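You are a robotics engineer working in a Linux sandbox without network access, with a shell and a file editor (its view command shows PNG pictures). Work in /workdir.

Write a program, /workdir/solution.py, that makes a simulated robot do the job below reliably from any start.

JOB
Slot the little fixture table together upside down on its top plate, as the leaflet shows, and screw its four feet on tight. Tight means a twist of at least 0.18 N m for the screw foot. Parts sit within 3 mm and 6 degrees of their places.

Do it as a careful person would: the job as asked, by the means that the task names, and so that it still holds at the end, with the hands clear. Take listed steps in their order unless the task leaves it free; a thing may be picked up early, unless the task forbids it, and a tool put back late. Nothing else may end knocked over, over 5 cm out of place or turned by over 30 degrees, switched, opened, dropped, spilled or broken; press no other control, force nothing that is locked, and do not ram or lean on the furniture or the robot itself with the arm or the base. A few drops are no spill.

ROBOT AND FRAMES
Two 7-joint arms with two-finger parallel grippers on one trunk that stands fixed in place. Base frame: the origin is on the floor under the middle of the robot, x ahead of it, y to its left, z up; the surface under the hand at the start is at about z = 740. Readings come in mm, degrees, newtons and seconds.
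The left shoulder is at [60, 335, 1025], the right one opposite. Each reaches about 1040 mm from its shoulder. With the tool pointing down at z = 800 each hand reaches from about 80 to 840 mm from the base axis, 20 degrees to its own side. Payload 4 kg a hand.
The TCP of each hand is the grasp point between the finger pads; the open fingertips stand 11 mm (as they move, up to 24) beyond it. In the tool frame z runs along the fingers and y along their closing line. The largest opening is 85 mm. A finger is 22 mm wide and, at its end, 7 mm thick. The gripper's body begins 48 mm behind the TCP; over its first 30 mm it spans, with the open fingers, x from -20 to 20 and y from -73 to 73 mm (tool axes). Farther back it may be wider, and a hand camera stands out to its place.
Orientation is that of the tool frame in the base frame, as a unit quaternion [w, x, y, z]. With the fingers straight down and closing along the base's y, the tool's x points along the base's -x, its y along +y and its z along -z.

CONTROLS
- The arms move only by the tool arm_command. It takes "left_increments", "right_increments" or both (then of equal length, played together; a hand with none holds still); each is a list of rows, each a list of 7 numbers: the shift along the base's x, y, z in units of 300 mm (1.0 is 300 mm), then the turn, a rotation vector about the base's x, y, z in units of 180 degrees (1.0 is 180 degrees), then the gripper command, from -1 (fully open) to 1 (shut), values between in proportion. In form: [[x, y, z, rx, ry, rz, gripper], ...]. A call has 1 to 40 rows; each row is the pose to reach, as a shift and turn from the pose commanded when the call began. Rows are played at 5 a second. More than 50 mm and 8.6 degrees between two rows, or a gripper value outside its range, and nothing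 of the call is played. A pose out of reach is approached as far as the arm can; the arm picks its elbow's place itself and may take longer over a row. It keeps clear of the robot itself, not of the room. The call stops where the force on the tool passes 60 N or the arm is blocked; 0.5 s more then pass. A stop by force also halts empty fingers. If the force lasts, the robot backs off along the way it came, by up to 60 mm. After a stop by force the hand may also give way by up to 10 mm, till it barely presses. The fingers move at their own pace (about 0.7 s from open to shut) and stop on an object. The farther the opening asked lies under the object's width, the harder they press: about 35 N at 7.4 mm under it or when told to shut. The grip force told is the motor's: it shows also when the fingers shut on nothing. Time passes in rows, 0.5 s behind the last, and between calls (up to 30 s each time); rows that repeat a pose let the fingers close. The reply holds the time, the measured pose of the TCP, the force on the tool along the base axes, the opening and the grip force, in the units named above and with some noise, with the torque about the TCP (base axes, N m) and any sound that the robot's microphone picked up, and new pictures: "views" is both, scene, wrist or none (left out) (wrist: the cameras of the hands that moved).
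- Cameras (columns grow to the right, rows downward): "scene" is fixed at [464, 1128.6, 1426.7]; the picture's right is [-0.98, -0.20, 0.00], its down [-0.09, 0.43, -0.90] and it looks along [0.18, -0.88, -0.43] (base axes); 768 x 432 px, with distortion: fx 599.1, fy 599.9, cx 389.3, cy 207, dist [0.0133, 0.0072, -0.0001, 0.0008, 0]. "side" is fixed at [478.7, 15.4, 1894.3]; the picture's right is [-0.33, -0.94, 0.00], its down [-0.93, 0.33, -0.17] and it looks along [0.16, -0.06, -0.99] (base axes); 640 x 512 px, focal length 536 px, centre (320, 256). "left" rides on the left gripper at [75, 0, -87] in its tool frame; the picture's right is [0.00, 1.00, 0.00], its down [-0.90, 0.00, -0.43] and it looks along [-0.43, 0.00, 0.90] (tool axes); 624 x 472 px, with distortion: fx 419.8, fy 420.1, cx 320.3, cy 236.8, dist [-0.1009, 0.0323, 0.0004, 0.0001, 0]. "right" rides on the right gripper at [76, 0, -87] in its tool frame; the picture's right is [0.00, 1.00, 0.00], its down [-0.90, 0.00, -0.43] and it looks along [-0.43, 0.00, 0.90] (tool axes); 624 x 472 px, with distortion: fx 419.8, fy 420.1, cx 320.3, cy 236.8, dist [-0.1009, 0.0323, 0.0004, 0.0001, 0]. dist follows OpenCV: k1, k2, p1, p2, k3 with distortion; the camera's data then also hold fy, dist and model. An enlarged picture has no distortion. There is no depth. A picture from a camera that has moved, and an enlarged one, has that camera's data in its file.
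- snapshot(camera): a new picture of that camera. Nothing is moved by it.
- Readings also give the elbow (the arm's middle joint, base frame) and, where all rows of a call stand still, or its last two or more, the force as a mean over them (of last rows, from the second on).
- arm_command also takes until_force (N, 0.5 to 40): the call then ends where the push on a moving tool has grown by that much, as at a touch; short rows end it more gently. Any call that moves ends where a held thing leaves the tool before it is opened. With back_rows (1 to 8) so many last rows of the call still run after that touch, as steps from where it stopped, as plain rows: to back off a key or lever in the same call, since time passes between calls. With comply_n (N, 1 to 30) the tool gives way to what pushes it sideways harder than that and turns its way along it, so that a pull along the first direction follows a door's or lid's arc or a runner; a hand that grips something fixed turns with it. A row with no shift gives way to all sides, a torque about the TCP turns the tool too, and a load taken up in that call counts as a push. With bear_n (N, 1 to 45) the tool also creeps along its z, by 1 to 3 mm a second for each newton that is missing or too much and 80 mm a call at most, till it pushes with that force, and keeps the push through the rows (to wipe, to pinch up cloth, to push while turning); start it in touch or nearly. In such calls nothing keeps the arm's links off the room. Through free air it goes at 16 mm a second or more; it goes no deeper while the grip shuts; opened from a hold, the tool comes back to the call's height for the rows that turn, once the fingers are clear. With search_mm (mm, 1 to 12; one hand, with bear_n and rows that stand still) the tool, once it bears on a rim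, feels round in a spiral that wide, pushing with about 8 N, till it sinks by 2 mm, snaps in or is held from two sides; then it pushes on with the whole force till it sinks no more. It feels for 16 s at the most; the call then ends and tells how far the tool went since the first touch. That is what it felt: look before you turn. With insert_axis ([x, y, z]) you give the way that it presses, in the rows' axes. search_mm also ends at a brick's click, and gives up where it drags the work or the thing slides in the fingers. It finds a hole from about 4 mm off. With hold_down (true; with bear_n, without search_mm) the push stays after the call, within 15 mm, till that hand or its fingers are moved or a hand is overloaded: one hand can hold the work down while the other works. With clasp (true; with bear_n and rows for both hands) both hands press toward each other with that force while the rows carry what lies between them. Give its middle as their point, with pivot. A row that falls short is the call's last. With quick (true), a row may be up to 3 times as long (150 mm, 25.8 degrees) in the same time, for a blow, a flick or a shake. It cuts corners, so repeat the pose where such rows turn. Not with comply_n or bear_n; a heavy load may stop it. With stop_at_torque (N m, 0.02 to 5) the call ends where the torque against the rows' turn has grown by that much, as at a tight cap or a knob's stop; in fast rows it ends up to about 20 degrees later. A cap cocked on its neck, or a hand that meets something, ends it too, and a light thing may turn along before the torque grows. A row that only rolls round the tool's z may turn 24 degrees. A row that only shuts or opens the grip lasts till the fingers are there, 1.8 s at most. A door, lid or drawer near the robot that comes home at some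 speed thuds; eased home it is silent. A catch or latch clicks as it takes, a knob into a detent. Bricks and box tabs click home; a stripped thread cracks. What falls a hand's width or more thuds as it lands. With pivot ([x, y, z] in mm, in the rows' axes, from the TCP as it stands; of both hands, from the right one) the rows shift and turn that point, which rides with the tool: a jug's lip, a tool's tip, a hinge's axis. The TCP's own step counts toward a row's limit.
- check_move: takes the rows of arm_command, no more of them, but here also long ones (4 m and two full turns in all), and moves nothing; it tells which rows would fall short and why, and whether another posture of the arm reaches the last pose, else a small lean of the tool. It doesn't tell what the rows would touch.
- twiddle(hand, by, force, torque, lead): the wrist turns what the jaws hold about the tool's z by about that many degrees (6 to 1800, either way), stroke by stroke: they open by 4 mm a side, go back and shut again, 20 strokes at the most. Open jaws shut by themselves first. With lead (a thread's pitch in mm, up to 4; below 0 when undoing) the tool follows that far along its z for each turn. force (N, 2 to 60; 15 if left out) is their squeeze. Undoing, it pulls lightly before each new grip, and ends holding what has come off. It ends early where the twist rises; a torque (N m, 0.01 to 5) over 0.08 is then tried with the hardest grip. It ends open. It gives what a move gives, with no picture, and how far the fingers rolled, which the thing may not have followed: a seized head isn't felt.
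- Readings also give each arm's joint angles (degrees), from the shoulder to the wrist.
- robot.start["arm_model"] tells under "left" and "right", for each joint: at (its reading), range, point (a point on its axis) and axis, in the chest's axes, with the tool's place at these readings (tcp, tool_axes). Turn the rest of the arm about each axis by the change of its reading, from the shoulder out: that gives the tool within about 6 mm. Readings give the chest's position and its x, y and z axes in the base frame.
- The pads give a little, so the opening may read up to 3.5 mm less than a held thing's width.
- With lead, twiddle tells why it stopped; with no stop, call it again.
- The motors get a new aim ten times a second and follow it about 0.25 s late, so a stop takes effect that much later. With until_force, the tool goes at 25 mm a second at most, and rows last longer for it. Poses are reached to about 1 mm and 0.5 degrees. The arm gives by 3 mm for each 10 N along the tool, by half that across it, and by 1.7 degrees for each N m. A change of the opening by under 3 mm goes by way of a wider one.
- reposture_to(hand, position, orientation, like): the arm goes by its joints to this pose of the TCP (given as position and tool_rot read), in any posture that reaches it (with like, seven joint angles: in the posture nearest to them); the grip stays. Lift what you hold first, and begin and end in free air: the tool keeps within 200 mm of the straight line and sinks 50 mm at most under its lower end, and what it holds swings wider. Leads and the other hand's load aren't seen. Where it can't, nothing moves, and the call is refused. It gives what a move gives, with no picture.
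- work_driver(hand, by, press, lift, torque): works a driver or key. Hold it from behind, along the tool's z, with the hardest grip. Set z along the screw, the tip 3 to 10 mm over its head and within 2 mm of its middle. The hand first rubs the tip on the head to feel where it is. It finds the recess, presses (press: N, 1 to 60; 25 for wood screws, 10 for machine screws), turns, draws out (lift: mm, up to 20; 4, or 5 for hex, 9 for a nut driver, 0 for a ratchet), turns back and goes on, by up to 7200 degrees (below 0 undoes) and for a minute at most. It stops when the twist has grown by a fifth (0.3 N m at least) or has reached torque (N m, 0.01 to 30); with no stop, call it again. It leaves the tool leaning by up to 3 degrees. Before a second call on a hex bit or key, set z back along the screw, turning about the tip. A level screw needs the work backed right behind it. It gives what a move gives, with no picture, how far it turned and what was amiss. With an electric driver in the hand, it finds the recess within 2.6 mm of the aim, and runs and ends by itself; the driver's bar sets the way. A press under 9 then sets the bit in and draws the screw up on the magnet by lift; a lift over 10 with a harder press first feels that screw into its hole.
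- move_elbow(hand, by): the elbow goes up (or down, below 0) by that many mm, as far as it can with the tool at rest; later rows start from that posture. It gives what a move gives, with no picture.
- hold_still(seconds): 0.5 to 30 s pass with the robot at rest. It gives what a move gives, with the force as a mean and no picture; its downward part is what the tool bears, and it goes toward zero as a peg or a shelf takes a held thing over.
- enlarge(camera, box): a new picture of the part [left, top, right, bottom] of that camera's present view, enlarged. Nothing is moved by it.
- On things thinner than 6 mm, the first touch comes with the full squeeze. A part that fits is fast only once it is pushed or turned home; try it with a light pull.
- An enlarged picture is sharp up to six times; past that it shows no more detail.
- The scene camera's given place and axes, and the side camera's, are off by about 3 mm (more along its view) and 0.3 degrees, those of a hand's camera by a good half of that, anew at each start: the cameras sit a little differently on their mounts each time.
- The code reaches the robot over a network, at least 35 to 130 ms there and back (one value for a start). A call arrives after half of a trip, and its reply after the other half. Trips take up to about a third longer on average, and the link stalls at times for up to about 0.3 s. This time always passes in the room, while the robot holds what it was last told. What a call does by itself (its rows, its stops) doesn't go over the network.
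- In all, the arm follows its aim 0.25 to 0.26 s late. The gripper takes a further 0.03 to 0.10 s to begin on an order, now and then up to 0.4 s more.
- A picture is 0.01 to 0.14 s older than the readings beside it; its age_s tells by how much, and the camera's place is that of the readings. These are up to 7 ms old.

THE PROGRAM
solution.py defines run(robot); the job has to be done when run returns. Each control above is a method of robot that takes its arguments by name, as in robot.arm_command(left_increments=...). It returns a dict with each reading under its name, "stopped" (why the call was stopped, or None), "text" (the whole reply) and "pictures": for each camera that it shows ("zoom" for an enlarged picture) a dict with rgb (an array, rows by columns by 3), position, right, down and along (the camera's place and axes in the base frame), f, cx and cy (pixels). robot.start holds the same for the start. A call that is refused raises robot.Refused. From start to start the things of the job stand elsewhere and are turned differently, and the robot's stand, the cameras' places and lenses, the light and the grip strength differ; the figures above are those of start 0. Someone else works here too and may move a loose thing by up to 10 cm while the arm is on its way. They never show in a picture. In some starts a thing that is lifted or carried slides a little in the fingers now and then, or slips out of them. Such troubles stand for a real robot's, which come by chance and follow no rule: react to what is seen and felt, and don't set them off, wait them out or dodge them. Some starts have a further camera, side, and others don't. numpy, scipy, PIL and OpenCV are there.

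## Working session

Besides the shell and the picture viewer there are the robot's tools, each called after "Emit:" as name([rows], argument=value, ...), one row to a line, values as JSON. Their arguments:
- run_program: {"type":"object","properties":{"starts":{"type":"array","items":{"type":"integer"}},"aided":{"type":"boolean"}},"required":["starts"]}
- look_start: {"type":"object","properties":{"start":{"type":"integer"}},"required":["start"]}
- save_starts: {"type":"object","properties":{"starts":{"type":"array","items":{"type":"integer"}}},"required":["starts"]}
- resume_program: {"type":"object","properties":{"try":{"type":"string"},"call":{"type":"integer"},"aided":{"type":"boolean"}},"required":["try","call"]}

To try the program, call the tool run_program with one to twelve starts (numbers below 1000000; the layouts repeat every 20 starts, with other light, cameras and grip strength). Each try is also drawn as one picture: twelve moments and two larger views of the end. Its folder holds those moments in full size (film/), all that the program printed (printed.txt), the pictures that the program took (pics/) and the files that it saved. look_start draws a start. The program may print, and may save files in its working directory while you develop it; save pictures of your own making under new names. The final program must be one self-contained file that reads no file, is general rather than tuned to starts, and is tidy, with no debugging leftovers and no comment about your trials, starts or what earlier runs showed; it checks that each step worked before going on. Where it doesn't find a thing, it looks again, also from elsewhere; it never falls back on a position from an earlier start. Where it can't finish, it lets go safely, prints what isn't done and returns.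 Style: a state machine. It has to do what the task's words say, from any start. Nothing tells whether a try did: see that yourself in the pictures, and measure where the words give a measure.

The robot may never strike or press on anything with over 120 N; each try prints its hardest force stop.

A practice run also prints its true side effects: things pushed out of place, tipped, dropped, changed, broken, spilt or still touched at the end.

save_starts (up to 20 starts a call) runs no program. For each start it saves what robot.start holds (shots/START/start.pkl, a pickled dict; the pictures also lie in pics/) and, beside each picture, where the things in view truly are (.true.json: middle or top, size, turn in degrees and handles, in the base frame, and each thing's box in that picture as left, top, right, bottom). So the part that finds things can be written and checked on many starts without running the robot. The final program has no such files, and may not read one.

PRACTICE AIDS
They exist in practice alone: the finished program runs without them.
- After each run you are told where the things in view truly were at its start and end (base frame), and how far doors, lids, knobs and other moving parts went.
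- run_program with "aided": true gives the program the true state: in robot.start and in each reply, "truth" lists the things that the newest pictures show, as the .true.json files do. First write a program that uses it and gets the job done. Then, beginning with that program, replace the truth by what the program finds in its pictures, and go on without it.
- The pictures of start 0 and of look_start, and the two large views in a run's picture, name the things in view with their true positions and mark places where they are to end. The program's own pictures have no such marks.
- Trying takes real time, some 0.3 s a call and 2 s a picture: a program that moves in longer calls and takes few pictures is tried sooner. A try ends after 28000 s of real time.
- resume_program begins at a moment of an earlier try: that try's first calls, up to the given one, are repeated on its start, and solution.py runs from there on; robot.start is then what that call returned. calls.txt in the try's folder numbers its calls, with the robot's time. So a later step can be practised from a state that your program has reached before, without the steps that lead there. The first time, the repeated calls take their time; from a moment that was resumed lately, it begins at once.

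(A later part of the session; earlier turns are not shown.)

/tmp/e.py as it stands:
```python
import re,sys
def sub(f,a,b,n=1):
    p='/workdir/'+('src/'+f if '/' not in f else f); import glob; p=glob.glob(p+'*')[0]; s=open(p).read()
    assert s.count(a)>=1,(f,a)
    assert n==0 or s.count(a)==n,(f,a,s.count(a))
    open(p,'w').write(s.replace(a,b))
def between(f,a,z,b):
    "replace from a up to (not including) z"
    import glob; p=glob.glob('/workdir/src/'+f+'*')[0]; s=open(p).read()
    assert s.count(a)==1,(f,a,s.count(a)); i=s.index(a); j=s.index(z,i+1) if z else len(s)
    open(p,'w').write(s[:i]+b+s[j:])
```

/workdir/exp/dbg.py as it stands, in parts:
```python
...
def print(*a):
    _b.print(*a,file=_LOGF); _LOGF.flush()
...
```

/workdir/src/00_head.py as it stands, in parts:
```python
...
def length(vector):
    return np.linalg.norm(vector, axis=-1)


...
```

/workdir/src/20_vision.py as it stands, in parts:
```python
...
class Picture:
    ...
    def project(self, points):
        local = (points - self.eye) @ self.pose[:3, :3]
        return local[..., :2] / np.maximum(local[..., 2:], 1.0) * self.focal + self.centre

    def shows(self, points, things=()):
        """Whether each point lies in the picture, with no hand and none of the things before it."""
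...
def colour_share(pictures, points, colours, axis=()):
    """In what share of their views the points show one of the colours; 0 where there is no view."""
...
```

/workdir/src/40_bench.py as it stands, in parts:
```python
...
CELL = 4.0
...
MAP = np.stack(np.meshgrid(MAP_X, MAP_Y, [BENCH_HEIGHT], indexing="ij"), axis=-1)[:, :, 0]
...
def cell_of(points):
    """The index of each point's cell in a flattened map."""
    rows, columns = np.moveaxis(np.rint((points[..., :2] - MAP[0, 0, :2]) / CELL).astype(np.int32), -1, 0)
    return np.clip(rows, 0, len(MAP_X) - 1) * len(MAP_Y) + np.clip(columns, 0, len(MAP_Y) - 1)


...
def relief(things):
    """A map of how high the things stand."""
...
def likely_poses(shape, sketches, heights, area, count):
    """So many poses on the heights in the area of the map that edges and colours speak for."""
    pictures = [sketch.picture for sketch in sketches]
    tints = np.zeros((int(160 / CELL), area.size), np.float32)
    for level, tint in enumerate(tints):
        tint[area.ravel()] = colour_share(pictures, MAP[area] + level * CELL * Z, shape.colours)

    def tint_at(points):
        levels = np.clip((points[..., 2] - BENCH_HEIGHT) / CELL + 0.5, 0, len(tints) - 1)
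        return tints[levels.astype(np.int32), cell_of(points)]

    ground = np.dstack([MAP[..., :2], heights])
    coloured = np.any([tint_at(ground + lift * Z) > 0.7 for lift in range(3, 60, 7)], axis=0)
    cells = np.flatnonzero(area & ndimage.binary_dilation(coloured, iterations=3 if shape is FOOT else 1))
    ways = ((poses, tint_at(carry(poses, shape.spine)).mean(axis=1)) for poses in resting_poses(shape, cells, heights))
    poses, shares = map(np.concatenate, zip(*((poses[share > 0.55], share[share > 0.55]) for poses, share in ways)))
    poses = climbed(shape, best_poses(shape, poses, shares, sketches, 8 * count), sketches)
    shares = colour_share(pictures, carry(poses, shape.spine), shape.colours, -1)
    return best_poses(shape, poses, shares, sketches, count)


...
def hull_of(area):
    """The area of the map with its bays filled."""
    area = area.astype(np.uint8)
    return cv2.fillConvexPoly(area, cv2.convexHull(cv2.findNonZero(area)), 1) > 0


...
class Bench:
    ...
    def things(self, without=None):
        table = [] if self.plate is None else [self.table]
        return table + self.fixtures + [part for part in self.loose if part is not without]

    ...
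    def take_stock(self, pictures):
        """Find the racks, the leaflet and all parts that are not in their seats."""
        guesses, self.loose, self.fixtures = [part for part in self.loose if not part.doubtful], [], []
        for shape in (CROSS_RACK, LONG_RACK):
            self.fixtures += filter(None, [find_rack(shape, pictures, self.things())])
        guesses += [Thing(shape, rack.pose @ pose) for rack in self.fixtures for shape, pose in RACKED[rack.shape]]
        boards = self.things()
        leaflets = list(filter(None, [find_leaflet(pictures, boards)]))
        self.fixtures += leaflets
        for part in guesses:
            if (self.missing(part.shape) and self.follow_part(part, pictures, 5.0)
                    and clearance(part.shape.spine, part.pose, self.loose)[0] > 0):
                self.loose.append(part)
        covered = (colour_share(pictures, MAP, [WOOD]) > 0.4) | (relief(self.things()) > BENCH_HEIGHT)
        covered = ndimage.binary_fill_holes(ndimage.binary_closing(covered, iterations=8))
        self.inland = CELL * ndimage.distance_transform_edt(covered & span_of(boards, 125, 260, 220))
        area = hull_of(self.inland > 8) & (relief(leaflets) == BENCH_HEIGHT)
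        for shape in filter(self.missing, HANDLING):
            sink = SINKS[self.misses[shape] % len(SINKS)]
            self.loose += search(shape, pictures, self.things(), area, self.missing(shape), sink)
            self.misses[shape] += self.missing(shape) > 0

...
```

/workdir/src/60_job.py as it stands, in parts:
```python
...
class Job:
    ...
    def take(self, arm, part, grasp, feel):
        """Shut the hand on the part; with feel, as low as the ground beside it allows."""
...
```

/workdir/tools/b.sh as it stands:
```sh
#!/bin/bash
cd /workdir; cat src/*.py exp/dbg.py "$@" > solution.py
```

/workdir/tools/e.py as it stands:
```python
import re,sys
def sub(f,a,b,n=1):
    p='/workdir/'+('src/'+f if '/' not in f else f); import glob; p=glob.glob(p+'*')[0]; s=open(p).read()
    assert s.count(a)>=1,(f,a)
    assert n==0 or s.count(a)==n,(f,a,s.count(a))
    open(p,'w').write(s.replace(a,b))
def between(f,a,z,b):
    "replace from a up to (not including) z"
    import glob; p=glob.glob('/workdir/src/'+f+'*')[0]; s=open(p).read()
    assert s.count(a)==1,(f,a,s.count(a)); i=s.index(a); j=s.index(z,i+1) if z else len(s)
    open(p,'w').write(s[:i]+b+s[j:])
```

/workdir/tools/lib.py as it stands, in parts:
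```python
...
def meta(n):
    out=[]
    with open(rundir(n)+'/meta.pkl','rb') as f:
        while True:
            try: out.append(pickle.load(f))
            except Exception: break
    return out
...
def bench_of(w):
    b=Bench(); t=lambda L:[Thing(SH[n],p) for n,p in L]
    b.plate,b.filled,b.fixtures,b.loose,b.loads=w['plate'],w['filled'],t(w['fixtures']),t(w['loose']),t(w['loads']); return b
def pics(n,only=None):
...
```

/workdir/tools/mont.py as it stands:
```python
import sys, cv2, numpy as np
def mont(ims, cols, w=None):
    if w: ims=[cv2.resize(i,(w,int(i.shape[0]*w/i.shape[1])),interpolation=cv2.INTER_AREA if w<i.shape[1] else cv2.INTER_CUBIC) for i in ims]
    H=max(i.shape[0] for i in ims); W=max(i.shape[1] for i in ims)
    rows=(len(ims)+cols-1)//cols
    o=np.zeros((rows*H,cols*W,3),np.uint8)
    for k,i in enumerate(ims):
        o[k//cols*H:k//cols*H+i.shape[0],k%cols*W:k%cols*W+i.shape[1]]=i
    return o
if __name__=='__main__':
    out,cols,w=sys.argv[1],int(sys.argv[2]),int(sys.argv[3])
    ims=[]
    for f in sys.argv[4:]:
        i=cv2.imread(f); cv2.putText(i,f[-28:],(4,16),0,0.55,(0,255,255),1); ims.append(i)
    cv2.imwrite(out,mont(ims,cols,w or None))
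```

View /workdir/v/a.png

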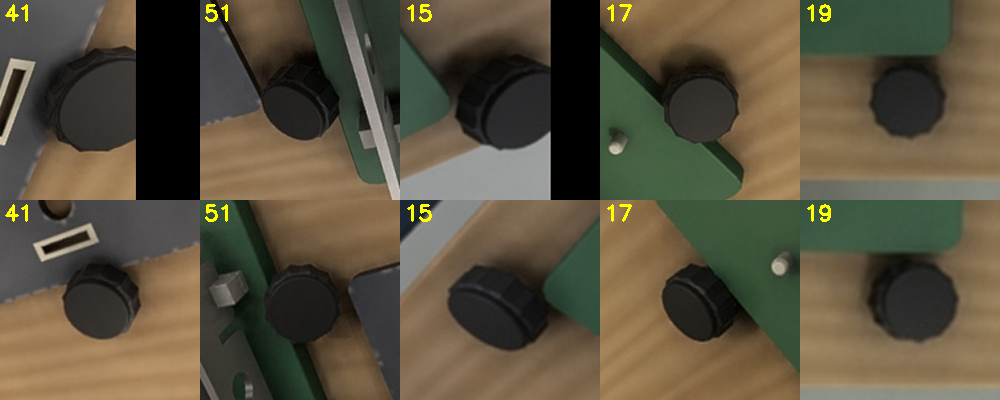

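```bash
cd /workdir; python3 - <<'E'
exec(open('tools/e.py').read())
sub('40','''    tints = np.zeros((int(160 / CELL), area.size), np.float32)
    for level, tint in enumerate(tints):
        tint[area.ravel()] = colour_share(pictures, MAP[area] + level * CELL * Z, shape.colours)
''','''    tints, around = np.zeros((int(160 / CELL), area.size), np.float32), ndimage.binary_dilation(area, iterations=6)
    for level, tint in enumerate(tints):
        tint[around.ravel()] = colour_share(pictures, MAP[around] + level * CELL * Z, shape.colours)
''')
E
export OMP_NUM_THREADS=1; tools/stock 24:22 | cut -c1-200 & tools/stock 22:2 | cut -c1-200; wait; tools/b.sh; tools/mocks 0:1 0:7; cat exp/mock.py | head -60 | cut -c1-220
```

```text
  SEARCH stub leg [835 -5 t0] 0.81>0.81*1.00 [537 285 t0] 0.79>0.79*1.00 [537 382 t1] 0.79>0.79*1.00 [500 36 t89] 0.77>0.77*1.00 | next
  SEARCH screw foot [774 -559 t0] 0.85>0.85*1.00 [722 -187 t0] 0.78>0.78*1.00 [898 -370 t0] 0.77>0.77*1.00 | next
24 22 63s missing [0, 0, 0, 0, 1] ['screw foot@[488.0, -255.0, 749.0] off 244']
  SEARCH stub leg [834 -6 t0] 0.84>0.84*1.00 [537 382 t0] 0.80>0.80*1.00 [536 284 t0] 0.77>0.77*1.00 [499 36 t89] 0.71>0.71*1.00 | next (886 -367 0.40>0.41*1.00) (769 -548 0.38>0.38*1.00)
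  SEARCH screw foot [898 -370 t0] 0.82>0.82*1.00 [721 -187 t0] 0.81>0.81*1.00 [773 -559 t0] 0.80>0.80*1.00 | next
22 2 92s missing [0, 0, 0, 0, 1] ['screw foot@[488.0, -255.0, 749.0] off 243']
0:7 filled 19 setbacks 0 t 1026.3999999999994 real 44 cpu 44 elbows 8
0:1 filled 19 setbacks 0 t 1156.8 real 52 cpu 52 elbows 7
#726 tighten WARN unwind left [  -6.   48.   -6.  107.  -99.   62. -132.]
   PLAN screw foot [844 -415 756 y-97 t90>-91] right grasp [-25 -6 0 y105 t90>15] c5 MEET [690 0 950 y56 t95>146]
#931 hand_over  s49 WARN flip
"logic test: mock.py RUN START (world from that run's first choose)"
exec(open('/workdir/tools/lib.py').read())
r,s=map(int,sys.argv[1:3])
if r==19:
    P=list(pics((19,s)).values()); arms=[P[0].arm,P[-1].arm]
    for a in arms: a.wood=wood_colour([p for p in P if p.arm is a])
    B=Bench(); B.plate=calibrate(arms,find_board(PLATE,P,[])[0],P,[]); B.take_stock(P)
elif r==0:
    d=pickle.load(open(W+'worlds/%d.pkl'%s,'rb')); B=bench_of(d); B.inland=d['ground']*(100. if d['ground'].dtype==bool else 1.)
else:
    d=[m[2] for m in meta((r,s)) if m[0]=='state' and m[2]['name']=='choose' and m[1]>=int((sys.argv+[0])[3])][0]; B=bench_of(d['world']); B.inland=d['ground']*(100. if d['ground'].dtype==bool else 1.)
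os.makedirs('/tmp/mock%d'%s,exist_ok=True); os.chdir('/tmp/mock%d'%s)
class Robot:
    class Refused(Exception): pass
    def __init__(self):
        self.start=pickle.load(open(W+'shots/%d/start.pkl'%(s%20),'rb')); self.r=dict(self.start); self.strokes=0
        self.M={n:{k:np.array(v) for k,v in m.items()} for n,m in self.start['arm_model'].items() if n in('left','right')}; self.q={n:m['at'] for n,m in self.M.items()}
    def snapshot(self,camera): return self.start
    def fk(self,n,q):
        m=self.M[n]; T=shift(*self.start['chest position']); ax=[];pt=[]
        for a,p,d in zip(m['axis'],m['point'],q-m['at']):
            ax.append(T[:3,:3]@a); pt.append(T[:3,:3]@p+T[:3,3]); R=turn(a,d); R[:3,3]=p-R[:3,:3]@p; T=T@R
        E=shift(*m['tcp']); E[:3,:3]=m['tool_axes'].T; T=T@E; ax=np.array(ax); pt=np.array(pt)
        return T,np.c_[np.radians(np.cross(ax,T[:3,3]-pt)),ax].T,pt
    def body(self,n,q):
        T,_,p=self.fk(n,q); return np.r_[np.linspace(p[1],p[3],14),np.linspace(p[3],p[5],14),np.linspace(p[5],carry(T,[0,0,-110]),9)]
    def put(self,n,q):
        T,_,p=self.fk(n,q); self.q[n]=q; self.r[n+'_position']=T[:3,3].tolist(); self.r[n+'_tool_rot']=np.roll(Rotation.from_matrix(T[:3,:3]).as_quat(),1).tolist()
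        self.r[n+'_joint angles']=q.tolist(); self.r[n+'_elbow']=p[3].tolist()
    def ik(self,n,q0,G):
        q=q0; lo,hi=self.M[n]['range'].T; w=np.array([.3,.3,.3,1,1,1])
        for _ in range(12):
            T,J,_p=self.fk(n,q); e=step_between(T,G)*w; J=J*w[:,None]
            if length(e)<.02: break
            for _ in range(2):
                d=J.T@np.linalg.solve(J@J.T+1e-3*np.eye(6),e); J=J*~((q>=hi)&(d>0)|(q<=lo)&(d<0))
            q=np.clip(q+d*min(1,15/max(abs(d).max(),1e-9)),lo,hi)
        o='left' if n=='right' else 'right'
        if length(self.body(n,q)[:,None]-self.body(o,self.q[o])).min()<86: return q0,'other arm'
        return q,'limit' if length(e)>1 else ''
    def run_rows(self,n,rows):
        q=self.q[n]; T0=T=self.fk(n,q)[0]; why=''
        for row in rows:
            N=nudged(T0,np.array(row[:6])*ROW_UNITS); d=step_between(T,N); T=N
            if length(d[:3])>50 or length(d[3:])>(24 if length(np.cross(unit(d[3:]),T[:3,2]))<.02 else 8.6): raise self.Refused('row too long %s'%d)
            q,w=self.ik(n,q,T); why=why or w
        return q,T,why
    def check_move(self,**k):
        (n,rows),=k.items(); q,T,why=self.run_rows(n.split('_')[0],rows); return dict(text='fall short %s %s'%(why,q.round()) if why else 'ok')
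    def reposture_to(self,hand,like,**k):
        self.r=dict(self.r,stopped=None,text='',t=self.r['t']+3); self.put(hand,np.array(like)); return self.r
    def move_elbow(self,hand,by):
        self.r=dict(self.r,stopped=None,text='',t=self.r['t']+2); A=_J[0].arms[hand=='right']; G=A.pose
        for _ in range(80):
            if abs(A.swivel)<15: break
            q=self.q[hand]; nul=np.linalg.svd(self.fk(hand,q)[1])[2][-1]*4
            q,why=self.ik(hand,np.clip(max(q+nul,q-nul,key=lambda x:self.fk(hand,x)[2][3,2]),*self.M[hand]['range'].T),G)
            if why: break
            self.put(hand,q)
        return self.r
```

```bash
cd /workdir; grep "SEARCH screw" runs/024_start22/log.txt | cut -c1-250; cat > /tmp/p.py <<'E'
exec(open('/workdir/tools/lib.py').read())
r,s=24,22; M=meta((r,s)); end,d=[(n,d) for k,n,d in M if k=='state' and d['name']=='choose'][0]
P=list(pics((r,s),range(end+1)).values()); B=bench_of(d['world']); c=np.array([488,-255,749.])
def search(shape,pictures,others,area,*a):
    global A; A=area; return []
B.take_stock(P); print(A.take(cell_of(c)),B.inland.take(cell_of(c)),len(P))
im=np.dstack([A*120,np.minimum(B.inland*8,255),(relief(B.things())>740)*200]).astype(np.uint8); im.reshape(-1,3)[cell_of(c)]=255
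ims=[cv2.resize(im[::-1,::-1],(782,370),interpolation=0)]
cr=[]
for p in [p for p in P if p.shows(c[None])[0]][:4]:
    h=int(70*p.focal/length(p.eye-c)); u=p.project(c).astype(int); im=cv2.copyMakeBorder(p.rgb[:,:,::-1],h,h,h,h,0)[u[1]:u[1]+2*h,u[0]:u[0]+2*h]; cr.append(cv2.resize(im,(185,185),interpolation=cv2.INTER_CUBIC))
cv2.imwrite(W+'v/a.png',np.hstack([ims[0],np.vstack(cr[:2])]))
E
python3 /tmp/p.py
```

```text
  SEARCH screw foot [898.8 -370.2 750.0 y60] 0.84>0.84*1.00 [774.1 -559.1 750.0 y62] 0.83>0.83*1.00 [722.0 -187.2 756.0 y147] 0.76>0.76*1.00 [489.0 -255.2 750.0 y118] 0.75>0.75*1.00 | next (440 81 0.37>0.40*1.00) (1042 -661 0.34>0.49*1.00)
  SEARCH screw foot [862.8 -560.0 750.0 y59] 0.83>0.83*1.00 | next (676 -11 0.52>0.58*0.50) (543 -13 0.44>0.53*0.71)Traceback (most recent call last):
  File "/tmp/p.py", line 6, in <module>
    B.take_stock(P); print(A.take(cell_of(c)),B.inland.take(cell_of(c)),len(P))
                           ^
NameError: name 'A' is not defined
```

View /workdir/v/a.png

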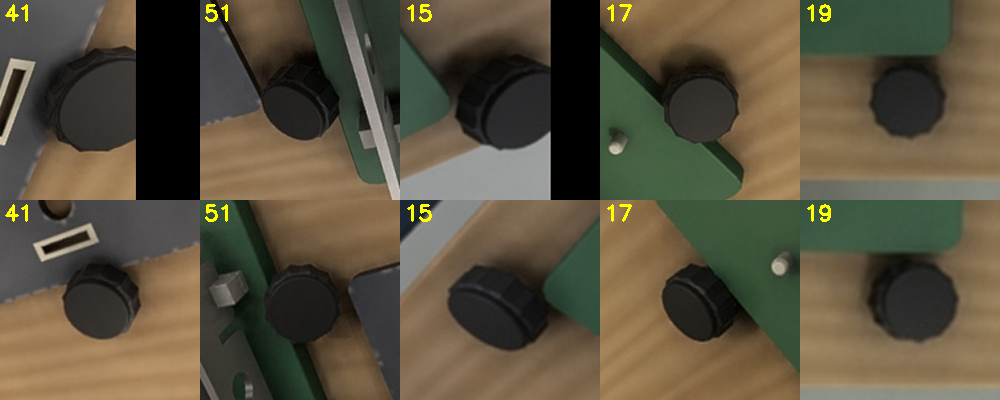

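```bash
cd /workdir; sed -i 's/^B.take_stock/B.loose=[]; B.take_stock/' /tmp/p.py; python3 /tmp/p.py
```

```text
False 0.0 24
```

View /workdir/v/a.png

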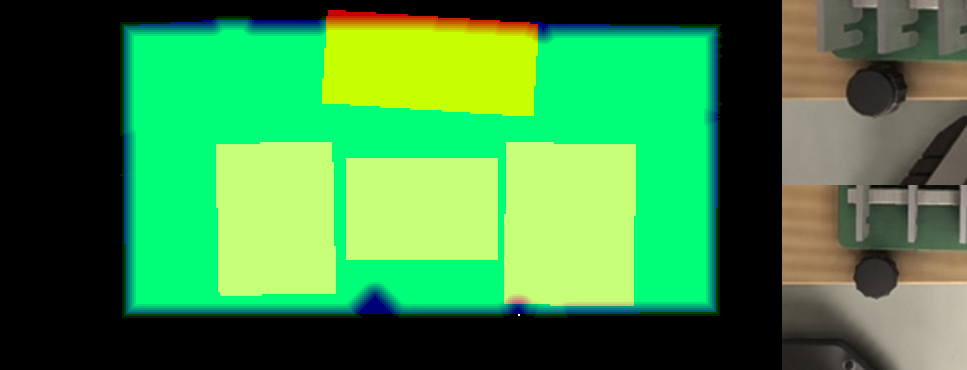

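```bash
cd /workdir; python3 - <<'E'
exec(open('tools/e.py').read())
sub('40','area = hull_of(self.inland > 8) & (relief','area = ndimage.binary_dilation(hull_of(self.inland > 8), iterations=2) & (relief')
E
export OMP_NUM_THREADS=1; tools/stock 24:22 | cut -c1-200 & tools/stock 22:2 | cut -c1-200; wait; tools/b.sh; rm -rf /tmp/src_028; cp -r src /tmp/src_028
```

```text
  SEARCH stub leg [835 -5 t0] 0.81>0.81*1.00 [537 285 t0] 0.79>0.79*1.00 [537 382 t1] 0.79>0.79*1.00 [500 36 t89] 0.77>0.77*1.00 | next (881 -662 0.53>0.57*1.00)
  SEARCH screw foot [774 -559 t0] 0.85>0.85*1.00 [722 -187 t0] 0.78>0.78*1.00 [898 -370 t0] 0.77>0.77*1.00 [489 -255 t0] 0.77>0.77*1.00 | next (1020 -661 0.46>0.46*1.00)
24 22 57s missing [0, 0, 0, 0, 0] []
  SEARCH stub leg [834 -6 t0] 0.84>0.84*1.00 [537 382 t0] 0.80>0.80*1.00 [536 284 t0] 0.77>0.77*1.00 [499 36 t89] 0.71>0.71*1.00 | next (991 -661 0.72>0.72*0.80) (886 -367 0.40>0.41*1.00)
  SEARCH screw foot [898 -370 t0] 0.82>0.82*1.00 [721 -187 t0] 0.81>0.81*1.00 [773 -559 t0] 0.80>0.80*1.00 [488 -254 t0] 0.78>0.78*1.00 | next
22 2 77s missing [0, 0, 0, 0, 0] []
```

Emit:
run_program(starts=[66,47,54,39,62,49,43,57])

```text
start 66: the program ran to its end; ended at 1865 s after 1231 calls; force stops 0; side effects: none; picture: runs/028_start66/film.png
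truly, at the start (base frame, mm): long rib middle [741.0, 417.0, 775.0], turned 1.0 degrees; long rib middle [741.0, 382.0, 775.0], turned 1.0 degrees; long rib middle [742.0, 347.0, 775.0], turned 1.0 degrees; long rib middle [743.0, 312.0, 775.0], turned 1.0 degrees; cross rib middle [685.0, -115.0, 774.0], turned 0.0 degrees; cross rib middle [685.0, -150.0, 774.0], turned 0.0 degrees; cross rib middle [685.0, -185.0, 774.0], turned 0.0 degrees; cross rib middle [685.0, -220.0, 774.0], turned 0.0 degrees; cross rib middle [685.0, -255.0, 774.0], turned 0.0 degrees; stub leg middle [590.0, 515.0, 801.0], turned 34.0 degrees; stub leg middle [863.0, 568.0, 789.0], turned -59.0 degrees; stub leg middle [720.0, 516.0, 801.0], turned 135.0 degrees; stub leg middle [731.0, 238.0, 795.0], turned 55.0 degrees; tie bar middle [823.0, -185.0, 762.0], turned -90.0 degrees; tie bar middle [877.0, -185.0, 762.0], turned -90.0 degrees; screw foot middle [771.0, -55.0, 755.0], turned -114.0 degrees
truly, at the end (base frame, mm): long rib middle [833.0, 90.0, 761.0], turned -90.0 degrees; long rib middle [798.0, 90.0, 761.0], turned -91.0 degrees; long rib middle [704.0, 91.0, 761.0], turned -91.0 degrees; long rib middle [669.0, 91.0, 761.0], turned -91.0 degrees; cross rib middle [752.0, 187.0, 764.0], turned 180.0 degrees; cross rib middle [752.0, 223.0, 764.0], turned 180.0 degrees; cross rib middle [751.0, 90.0, 764.0], turned 0.0 degrees; cross rib middle [750.0, -6.0, 764.0], turned 0.0 degrees; cross rib middle [749.0, -42.0, 764.0], turned 0.0 degrees; stub leg middle [816.0, 205.0, 795.0], turned -2.0 degrees; stub leg middle [687.0, 205.0, 795.0], turned 178.0 degrees; stub leg middle [685.0, -24.0, 795.0], turned -3.0 degrees; stub leg middle [814.0, -24.0, 795.0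], turned 88.0 degrees; tie bar middle [750.0, -24.0, 829.0], turned -179.0 degrees; tie bar middle [752.0, 204.0, 829.0], turned -180.0 degrees; screw foot middle [814.0, -24.0, 841.0], turned 28.0 degrees
filled 19 setbacks 0 t 1864.8 real 2531 cpu 168

start 47: the program ran to its end; ended at 1717 s after 1117 calls; force stops 0; side effects: none; picture: runs/028_start47/film.png
truly, at the start (base frame, mm): long rib middle [750.0, 195.0, 775.0], turned -5.0 degrees; long rib middle [747.0, 160.0, 775.0], turned -5.0 degrees; long rib middle [744.0, 125.0, 775.0], turned -5.0 degrees; long rib middle [741.0, 90.0, 775.0], turned -5.0 degrees; cross rib middle [677.0, -301.0, 774.0], turned 0.0 degrees; cross rib middle [677.0, -336.0, 774.0], turned 0.0 degrees; cross rib middle [677.0, -371.0, 774.0], turned 0.0 degrees; cross rib middle [677.0, -406.0, 774.0], turned 0.0 degrees; cross rib middle [677.0, -441.0, 774.0], turned 0.0 degrees; stub leg middle [618.0, 294.0, 801.0], turned -19.0 degrees; stub leg middle [550.0, 204.0, 789.0], turned 77.0 degrees; stub leg middle [893.0, -55.0, 789.0], turned -172.0 degrees; stub leg middle [685.0, 259.0, 801.0], turned -96.0 degrees; tie bar middle [815.0, -370.0, 762.0], turned -90.0 degrees; tie bar middle [869.0, -370.0, 762.0], turned -90.0 degrees; screw foot middle [732.0, -620.0, 749.0], turned -6.0 degrees
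truly, at the end (base frame, mm): long rib middle [797.0, -108.0, 761.0], turned -90.0 degrees; long rib middle [704.0, -109.0, 761.0], turned -90.0 degrees; long rib middle [669.0, -109.0, 761.0], turned -90.0 degrees; long rib middle [833.0, -107.0, 761.0], turned -90.0 degrees; cross rib middle [750.0, 24.0, 764.0], turned 1.0 degrees; cross rib middle [750.0, -11.0, 764.0], turned 1.0 degrees; cross rib middle [751.0, -108.0, 764.0], turned 0.0 degrees; cross rib middle [751.0, -205.0, 764.0], turned 1.0 degrees; cross rib middle [751.0, -241.0, 764.0], turned 1.0 degrees; stub leg middle [815.0, 7.0, 795.0], turned -1.0 degrees; stub leg middle [685.0, 5.0, 795.0], turned -1.0 degrees; stub leg middle [816.0, -222.0, 795.0], turned 88.0 degrees; stub leg middle [687.0, -224.0, 795.0], turned -92.0 degrees; tie bar middle [752.0, -223.0, 829.0], turned 1.0 degrees; tie bar middle [750.0, 6.0, 829.0], turned 2.0 degrees; screw foot middle [687.0, -224.0, 841.0], turned 153.0 degrees
filled 19 setbacks 0 t 1716.7 real 2516 cpu 165

start 54: the program ran to its end; ended at 1872 s after 1241 calls; force stops 0; side effects: none; picture: runs/028_start54/film.png
truly, at the start (base frame, mm): long rib middle [664.0, 238.0, 775.0], turned 0.0 degrees; long rib middle [664.0, 203.0, 775.0], turned 0.0 degrees; long rib middle [664.0, 168.0, 775.0], turned 0.0 degrees; long rib middle [664.0, 133.0, 775.0], turned 0.0 degrees; cross rib middle [635.0, -315.0, 774.0], turned 0.0 degrees; cross rib middle [635.0, -350.0, 774.0], turned 0.0 degrees; cross rib middle [635.0, -385.0, 774.0], turned 0.0 degrees; cross rib middle [635.0, -420.0, 774.0], turned 0.0 degrees; cross rib middle [635.0, -455.0, 774.0], turned 0.0 degrees; stub leg middle [507.0, 37.0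, 789.0], turned 48.0 degrees; stub leg middle [604.0, 20.0, 795.0], turned -147.0 degrees; stub leg middle [656.0, 408.0, 755.0], turned 14.0 degrees; stub leg middle [523.0, 335.0, 801.0], turned 104.0 degrees; tie bar middle [773.0, -385.0, 762.0], turned -90.0 degrees; tie bar middle [827.0, -385.0, 762.0], turned -90.0 degrees; screw foot middle [662.0, -267.0, 753.0], turned -105.0 degrees
truly, at the end (base frame, mm): long rib middle [621.0, -111.0, 761.0], turned -90.0 degrees; long rib middle [656.0, -110.0, 761.0], turned -90.0 degrees; long rib middle [750.0, -109.0, 761.0], turned -90.0 degrees; long rib middle [785.0, -108.0, 761.0], turned -89.0 degrees; cross rib middle [702.0, 23.0, 764.0], turned 1.0 degrees; cross rib middle [702.0, -13.0, 764.0], turned 1.0 degrees; cross rib middle [703.0, -110.0, 764.0], turned 1.0 degrees; cross rib middle [704.0, -206.0, 764.0], turned 1.0 degrees; cross rib middle [704.0, -242.0, 764.0], turned 1.0 degrees; stub leg middle [768.0, -223.0, 795.0], turned -2.0 degrees; stub leg middle [766.0, 6.0, 795.0], turned 179.0 degrees; stub leg middle [637.0, 4.0, 795.0], turned 179.0 degrees; stub leg middle [639.0, -225.0, 795.0], turned 178.0 degrees; tie bar middle [705.0, -225.0, 829.0], turned -179.0 degrees; tie bar middle [703.0, 4.0, 829.0], turned 1.0 degrees; screw foot middle [766.0, 6.0, 841.0], turned 149.0 degrees
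filled 19 setbacks 0 t 1871.6 real 2926 cpu 426

start 39: the program ran to its end; ended at 1942 s after 1269 calls; force stops 0; side effects: none; picture: runs/028_start39/film.png
truly, at the start (base frame, mm): long rib middle [683.0, 244.0, 775.0], turned -1.0 degrees; long rib middle [682.0, 209.0, 775.0], turned -1.0 degrees; long rib middle [682.0, 174.0, 775.0], turned -1.0 degrees; long rib middle [681.0, 139.0, 775.0], turned -1.0 degrees; cross rib middle [643.0, -267.0, 774.0], turned 0.0 degrees; cross rib middle [643.0, -302.0, 774.0], turned 0.0 degrees; cross rib middle [643.0, -337.0, 774.0], turned 0.0 degrees; cross rib middle [643.0, -372.0, 774.0], turned 0.0 degrees; cross rib middle [643.0, -407.0, 774.0], turned 0.0 degrees; stub leg middle [827.0, 384.0, 789.0], turned 37.0 degrees; stub leg middle [672.0, 417.0, 789.0], turned -14.0 degrees; stub leg middle [560.0, 55.0, 789.0], turned 114.0 degrees; stub leg middle [561.0, 391.0, 789.0], turned -176.0 degrees; tie bar middle [781.0, -337.0, 762.0], turned -90.0 degrees; tie bar middle [835.0, -337.0, 762.0], turned -90.0 degrees; screw foot middle [518.0, -483.0, 749.0], turned -25.0 degrees
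truly, at the end (base frame, mm): long rib middle [652.0, -60.0, 761.0], turned -90.0 degrees; long rib middle [617.0, -60.0, 761.0], turned -90.0 degrees; long rib middle [746.0, -59.0, 761.0], turned -90.0 degrees; long rib middle [781.0, -58.0, 761.0], turned -90.0 degrees; cross rib middle [698.0, 73.0, 764.0], turned 1.0 degrees; cross rib middle [698.0, 38.0, 764.0], turned 1.0 degrees; cross rib middle [699.0, -59.0, 764.0], turned 1.0 degrees; cross rib middle [700.0, -156.0, 764.0], turned 1.0 degrees; cross rib middle [700.0, -192.0, 764.0], turned 1.0 degrees; stub leg middle [635.0, -175.0, 795.0], turned -92.0 degrees; stub leg middle [762.0, 57.0, 795.0], turned -1.0 degrees; stub leg middle [764.0, -173.0, 795.0], turned 89.0 degrees; stub leg middle [633.0, 54.0, 795.0], turned 178.0 degrees; tie bar middle [699.0, -174.0, 829.0], turned -179.0 degrees; tie bar middle [697.0, 54.0, 829.0], turned 1.0 degrees; screw foot middle [633.0, 54.0, 841.0], turned 92.0 degrees
filled 19 setbacks 0 t 1942.0 real 2739 cpu 214

start 62: the program ran to its end; ended at 1764 s after 1116 calls; force stops 0; side effects: none; picture: runs/028_start62/film.png
truly, at the start (base frame, mm): long rib middle [679.0, 242.0, 775.0], turned 1.0 degrees; long rib middle [680.0, 207.0, 775.0], turned 1.0 degrees; long rib middle [681.0, 172.0, 775.0], turned 1.0 degrees; long rib middle [682.0, 137.0, 775.0], turned 1.0 degrees; cross rib middle [613.0, -251.0, 774.0], turned -1.0 degrees; cross rib middle [613.0, -286.0, 774.0], turned -1.0 degrees; cross rib middle [612.0, -321.0, 774.0], turned -1.0 degrees; cross rib middle [611.0, -356.0, 774.0], turned -1.0 degrees; cross rib middle [610.0, -391.0, 774.0], turned -1.0 degrees; stub leg middle [498.0, 28.0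, 755.0], turned -35.0 degrees; stub leg middle [537.0, 285.0, 801.0], turned 70.0 degrees; stub leg middle [835.0, -6.0, 789.0], turned 96.0 degrees; stub leg middle [537.0, 383.0, 789.0], turned 79.0 degrees; tie bar middle [750.0, -324.0, 762.0], turned -91.0 degrees; tie bar middle [804.0, -325.0, 762.0], turned -91.0 degrees; screw foot middle [488.0, -255.0, 749.0], turned 3.0 degrees
truly, at the end (base frame, mm): long rib middle [654.0, -59.0, 761.0], turned -90.0 degrees; long rib middle [619.0, -60.0, 761.0], turned -90.0 degrees; long rib middle [748.0, -58.0, 761.0], turned -90.0 degrees; long rib middle [783.0, -58.0, 761.0], turned -90.0 degrees; cross rib middle [700.0, 74.0, 764.0], turned 1.0 degrees; cross rib middle [701.0, 38.0, 764.0], turned 1.0 degrees; cross rib middle [701.0, -59.0, 764.0], turned 0.0 degrees; cross rib middle [702.0, -155.0, 764.0], turned 1.0 degrees; cross rib middle [702.0, -191.0, 764.0], turned 1.0 degrees; stub leg middle [765.0, 57.0, 795.0], turned -91.0 degrees; stub leg middle [637.0, -174.0, 795.0], turned 88.0 degrees; stub leg middle [766.0, -172.0, 795.0], turned -2.0 degrees; stub leg middle [636.0, 55.0, 795.0], turned 88.0 degrees; tie bar middle [702.0, -174.0, 829.0], turned -179.0 degrees; tie bar middle [701.0, 56.0, 829.0], turned 2.0 degrees; screw foot middle [637.0, -174.0, 841.0], turned 107.0 degrees
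filled 19 setbacks 0 t 1763.7 real 2578 cpu 185

start 49: the program ran to its end; ended at 1796 s after 1199 calls; force stops 0; side effects: none; picture: runs/028_start49/film.png
truly, at the start (base frame, mm): long rib middle [682.0, 323.0, 775.0], turned 1.0 degrees; long rib middle [683.0, 288.0, 775.0], turned 1.0 degrees; long rib middle [684.0, 253.0, 775.0], turned 1.0 degrees; long rib middle [684.0, 218.0, 775.0], turned 1.0 degrees; cross rib middle [635.0, -215.0, 774.0], turned 0.0 degrees; cross rib middle [635.0, -250.0, 774.0], turned 0.0 degrees; cross rib middle [635.0, -285.0, 774.0], turned 0.0 degrees; cross rib middle [635.0, -320.0, 774.0], turned 0.0 degrees; cross rib middle [635.0, -355.0, 774.0], turned 0.0 degrees; stub leg middle [768.0, 451.0, 789.0], turned -24.0 degrees; stub leg middle [530.0, 449.0, 789.0], turned -59.0 degrees; stub leg middle [592.0, 528.0, 755.0], turned -158.0 degrees; stub leg middle [902.0, 345.0, 755.0], turned -179.0 degrees; tie bar middle [773.0, -285.0, 762.0], turned -90.0 degrees; tie bar middle [827.0, -285.0, 762.0], turned -90.0 degrees; screw foot middle [656.0, -487.0, 749.0], turned 81.0 degrees
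truly, at the end (base frame, mm): long rib middle [654.0, -8.0, 761.0], turned -90.0 degrees; long rib middle [618.0, -8.0, 761.0], turned -90.0 degrees; long rib middle [747.0, -7.0, 761.0], turned -90.0 degrees; long rib middle [783.0, -7.0, 761.0], turned -90.0 degrees; cross rib middle [700.0, 89.0, 764.0], turned 1.0 degrees; cross rib middle [700.0, 125.0, 764.0], turned 1.0 degrees; cross rib middle [701.0, -8.0, 764.0], turned 0.0 degrees; cross rib middle [701.0, -104.0, 764.0], turned 1.0 degrees; cross rib middle [701.0, -140.0, 764.0], turned 1.0 degrees; stub leg middle [766.0, -121.0, 795.0], turned 179.0 degrees; stub leg middle [765.0, 108.0, 795.0], turned -90.0 degrees; stub leg middle [636.0, -123.0, 795.0], turned -2.0 degrees; stub leg middle [635.0, 106.0, 795.0], turned 89.0 degrees; tie bar middle [702.0, -123.0, 829.0], turned -179.0 degrees; tie bar middle [700.0, 107.0, 829.0], turned 2.0 degrees; screw foot middle [766.0, -121.0, 841.0], turned 135.0 degrees
filled 19 setbacks 0 t 1796.2 real 2667 cpu 195

start 43: the program ran to its end; ended at 1949 s after 1305 calls; force stops 0; side effects: none; picture: runs/028_start43/film.png
truly, at the start (base frame, mm): long rib middle [680.0, 400.0, 775.0], turned 0.0 degrees; long rib middle [680.0, 365.0, 775.0], turned 0.0 degrees; long rib middle [680.0, 330.0, 775.0], turned 0.0 degrees; long rib middle [680.0, 295.0, 775.0], turned 0.0 degrees; cross rib middle [635.0, -115.0, 774.0], turned 0.0 degrees; cross rib middle [635.0, -150.0, 774.0], turned 0.0 degrees; cross rib middle [635.0, -185.0, 774.0], turned 0.0 degrees; cross rib middle [635.0, -220.0, 774.0], turned 0.0 degrees; cross rib middle [635.0, -255.0, 774.0], turned 0.0 degrees; stub leg middle [857.0, 250.0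, 755.0], turned 100.0 degrees; stub leg middle [544.0, 188.0, 755.0], turned 0.0 degrees; stub leg middle [689.0, 204.0, 795.0], turned 98.0 degrees; stub leg middle [570.0, 541.0, 789.0], turned -59.0 degrees; tie bar middle [773.0, -185.0, 762.0], turned -90.0 degrees; tie bar middle [827.0, -185.0, 762.0], turned -90.0 degrees; screw foot middle [673.0, -389.0, 749.0], turned 46.0 degrees
truly, at the end (base frame, mm): long rib middle [782.0, 91.0, 761.0], turned -90.0 degrees; long rib middle [746.0, 91.0, 761.0], turned -90.0 degrees; long rib middle [652.0, 90.0, 761.0], turned -90.0 degrees; long rib middle [617.0, 90.0, 761.0], turned -90.0 degrees; cross rib middle [699.0, 187.0, 764.0], turned 0.0 degrees; cross rib middle [699.0, 223.0, 764.0], turned -180.0 degrees; cross rib middle [699.0, 91.0, 764.0], turned 0.0 degrees; cross rib middle [699.0, -6.0, 764.0], turned 0.0 degrees; cross rib middle [699.0, -42.0, 764.0], turned 0.0 degrees; stub leg middle [635.0, 205.0, 795.0], turned 178.0 degrees; stub leg middle [634.0, -25.0, 795.0], turned 88.0 degrees; stub leg middle [764.0, -24.0, 795.0], turned 88.0 degrees; stub leg middle [764.0, 206.0, 795.0], turned -90.0 degrees; tie bar middle [699.0, -24.0, 829.0], turned -179.0 degrees; tie bar middle [698.0, 205.0, 829.0], turned 0.0 degrees; screw foot middle [764.0, 206.0, 841.0], turned 138.0 degrees
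filled 19 setbacks 0 t 1948.6 real 3021 cpu 498

start 57: the program ran to its end; ended at 2188 s after 1481 calls; force stops 0; side effects: none; picture: runs/028_start57/film.png
truly, at the start (base frame, mm): long rib middle [704.0, 430.0, 775.0], turned -4.0 degrees; long rib middle [701.0, 395.0, 775.0], turned -4.0 degrees; long rib middle [699.0, 360.0, 775.0], turned -4.0 degrees; long rib middle [696.0, 326.0, 775.0], turned -4.0 degrees; cross rib middle [641.0, -127.0, 774.0], turned 0.0 degrees; cross rib middle [641.0, -162.0, 774.0], turned 0.0 degrees; cross rib middle [641.0, -197.0, 774.0], turned 0.0 degrees; cross rib middle [642.0, -232.0, 774.0], turned 0.0 degrees; cross rib middle [642.0, -267.0, 774.0], turned 0.0 degrees; stub leg middle [580.0, 480.0, 801.0], turned -19.0 degrees; stub leg middle [674.0, 297.0, 785.0], turned 90.0 degrees; stub leg middle [555.0, 567.0, 789.0], turned 75.0 degrees; stub leg middle [704.0, 169.0, 795.0], turned -126.0 degrees; tie bar middle [779.0, -196.0, 762.0], turned -90.0 degrees; tie bar middle [833.0, -196.0, 762.0], turned -90.0 degrees; screw foot middle [505.0, -255.0, 749.0], turned 171.0 degrees
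truly, at the end (base frame, mm): long rib middle [653.0, 90.0, 761.0], turned -90.0 degrees; long rib middle [782.0, 90.0, 761.0], turned -90.0 degrees; long rib middle [747.0, 90.0, 761.0], turned -90.0 degrees; long rib middle [618.0, 90.0, 761.0], turned -90.0 degrees; cross rib middle [701.0, 186.0, 764.0], turned 0.0 degrees; cross rib middle [701.0, 222.0, 764.0], turned 180.0 degrees; cross rib middle [700.0, 89.0, 764.0], turned 0.0 degrees; cross rib middle [700.0, -7.0, 764.0], turned 0.0 degrees; cross rib middle [699.0, -43.0, 764.0], turned 0.0 degrees; stub leg middle [765.0, 204.0, 795.0], turned -2.0 degrees; stub leg middle [636.0, 204.0, 795.0], turned -92.0 degrees; stub leg middle [635.0, -25.0, 795.0], turned -2.0 degrees; stub leg middle [764.0, -25.0, 795.0], turned -92.0 degrees; tie bar middle [699.0, -25.0, 829.0], turned -179.0 degrees; tie bar middle [701.0, 204.0, 829.0], turned 1.0 degrees; screw foot middle [764.0, -25.0, 841.0], turned -98.0 degrees
filled 19 setbacks 0 t 2188.3 real 3132 cpu 377
```

```bash
cd /workdir; cat tools/sum | head -30; for s in 66 47 54 39 62 49 43 57; do echo "== $s"; grep -E "Setback|WARN|PLAN drag|MEET" runs/028_start$s/log.txt | cut -c1-130; done
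```

```text
#!/usr/bin/env python3
"sum RUN [START..]: setbacks with the plan before and the searches after"
import sys,glob,re
for d in sorted(glob.glob('/workdir/runs/%03d_*'%int(sys.argv[1]))) if sys.argv[1].isdigit() else sys.argv[1:2]:
    if sys.argv[2:] and d.split('start')[-1] not in sys.argv[2:]: continue
    print('==',d.split('/')[-1]); plan=n='';last=''; S=[]
    for l in open(d+'/log.txt'):
        l=re.sub(r'(\d)\.\d(?=[ \]])',r'\1',l.strip())
        if l.startswith('#'): n=l.split()[0]
        if l.startswith('SEARCH'): S=[s for s in S if s[:12]!=l[:12]]+[l]
        if l.startswith('STATE choose'):
            if last:
                for s in S: print('    ',s[:170])
            S=[]
        if l.startswith('PLAN'):
            plan=l
            if 'MEET' in l and st=='deliver': print('  ',l[:150]); plan=''
        if l.startswith('STATE'): st=l.split()[1]
        if re.search('Setback|Not done|Error|File |WARN|out of reach|heard',l):
            if plan and 'Setback' in l: print('  ',plan[:150]); plan=''
            if l!=last: print(n,st,l[:110] if l[0]!='#' else l.split(']')[-1][:100])
            last=l
== 66
  WARN unwind left [ 43.  63.   7.  42.   8.  60. 136.]
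Setback: the left hand has not got hold of the tie bar.
== 47
Setback: the screw foot is no longer where it was seen.
== 54
  WARN unwind left [   2.   46.  -17.   98.  -75.   55. -131.]
== 39
Setback: the cross rib slipped out of the right hand.
  PLAN drag cross rib [642.3 -226.2 745.6 y-180 t97>-90] right [640.8 -228.7 774.6 y60 t165>60] [168.  48.   0.]
  PLAN cross rib [805.1 -174.5 745.5 y32 t91>-58] right grasp [-24.1 24.6 0.0 y12 t90>-78] c2.5 MEET [690.0 140.0 950.0 y124 t71>1
  PLAN cross rib [805.2 -174.4 745.5 y32 t91>-58] right grasp [-24.1 24.6 0.0 y12 t90>-78] c2.5 MEET [690.0 140.0 950.0 y124 t71>1
  WARN unwind right [ -10.   64.  -58.  113.    9.  -49. -153.]
  WARN unwind left [-48.  85. -86. 112. -44. -21. -47.]
== 62
== 49
  WARN unwind right [ -78.   46.  -95.   99. -134.  -87.  158.]
== 43
  WARN unwind right [ -25.   92.  -80.  127.  -16.  -59. -171.]
== 57
Setback: the stub leg slipped out of the left hand.
Setback: the stub leg slipped out of the right hand.
Setback: the screw foot slipped out of the right hand.
```

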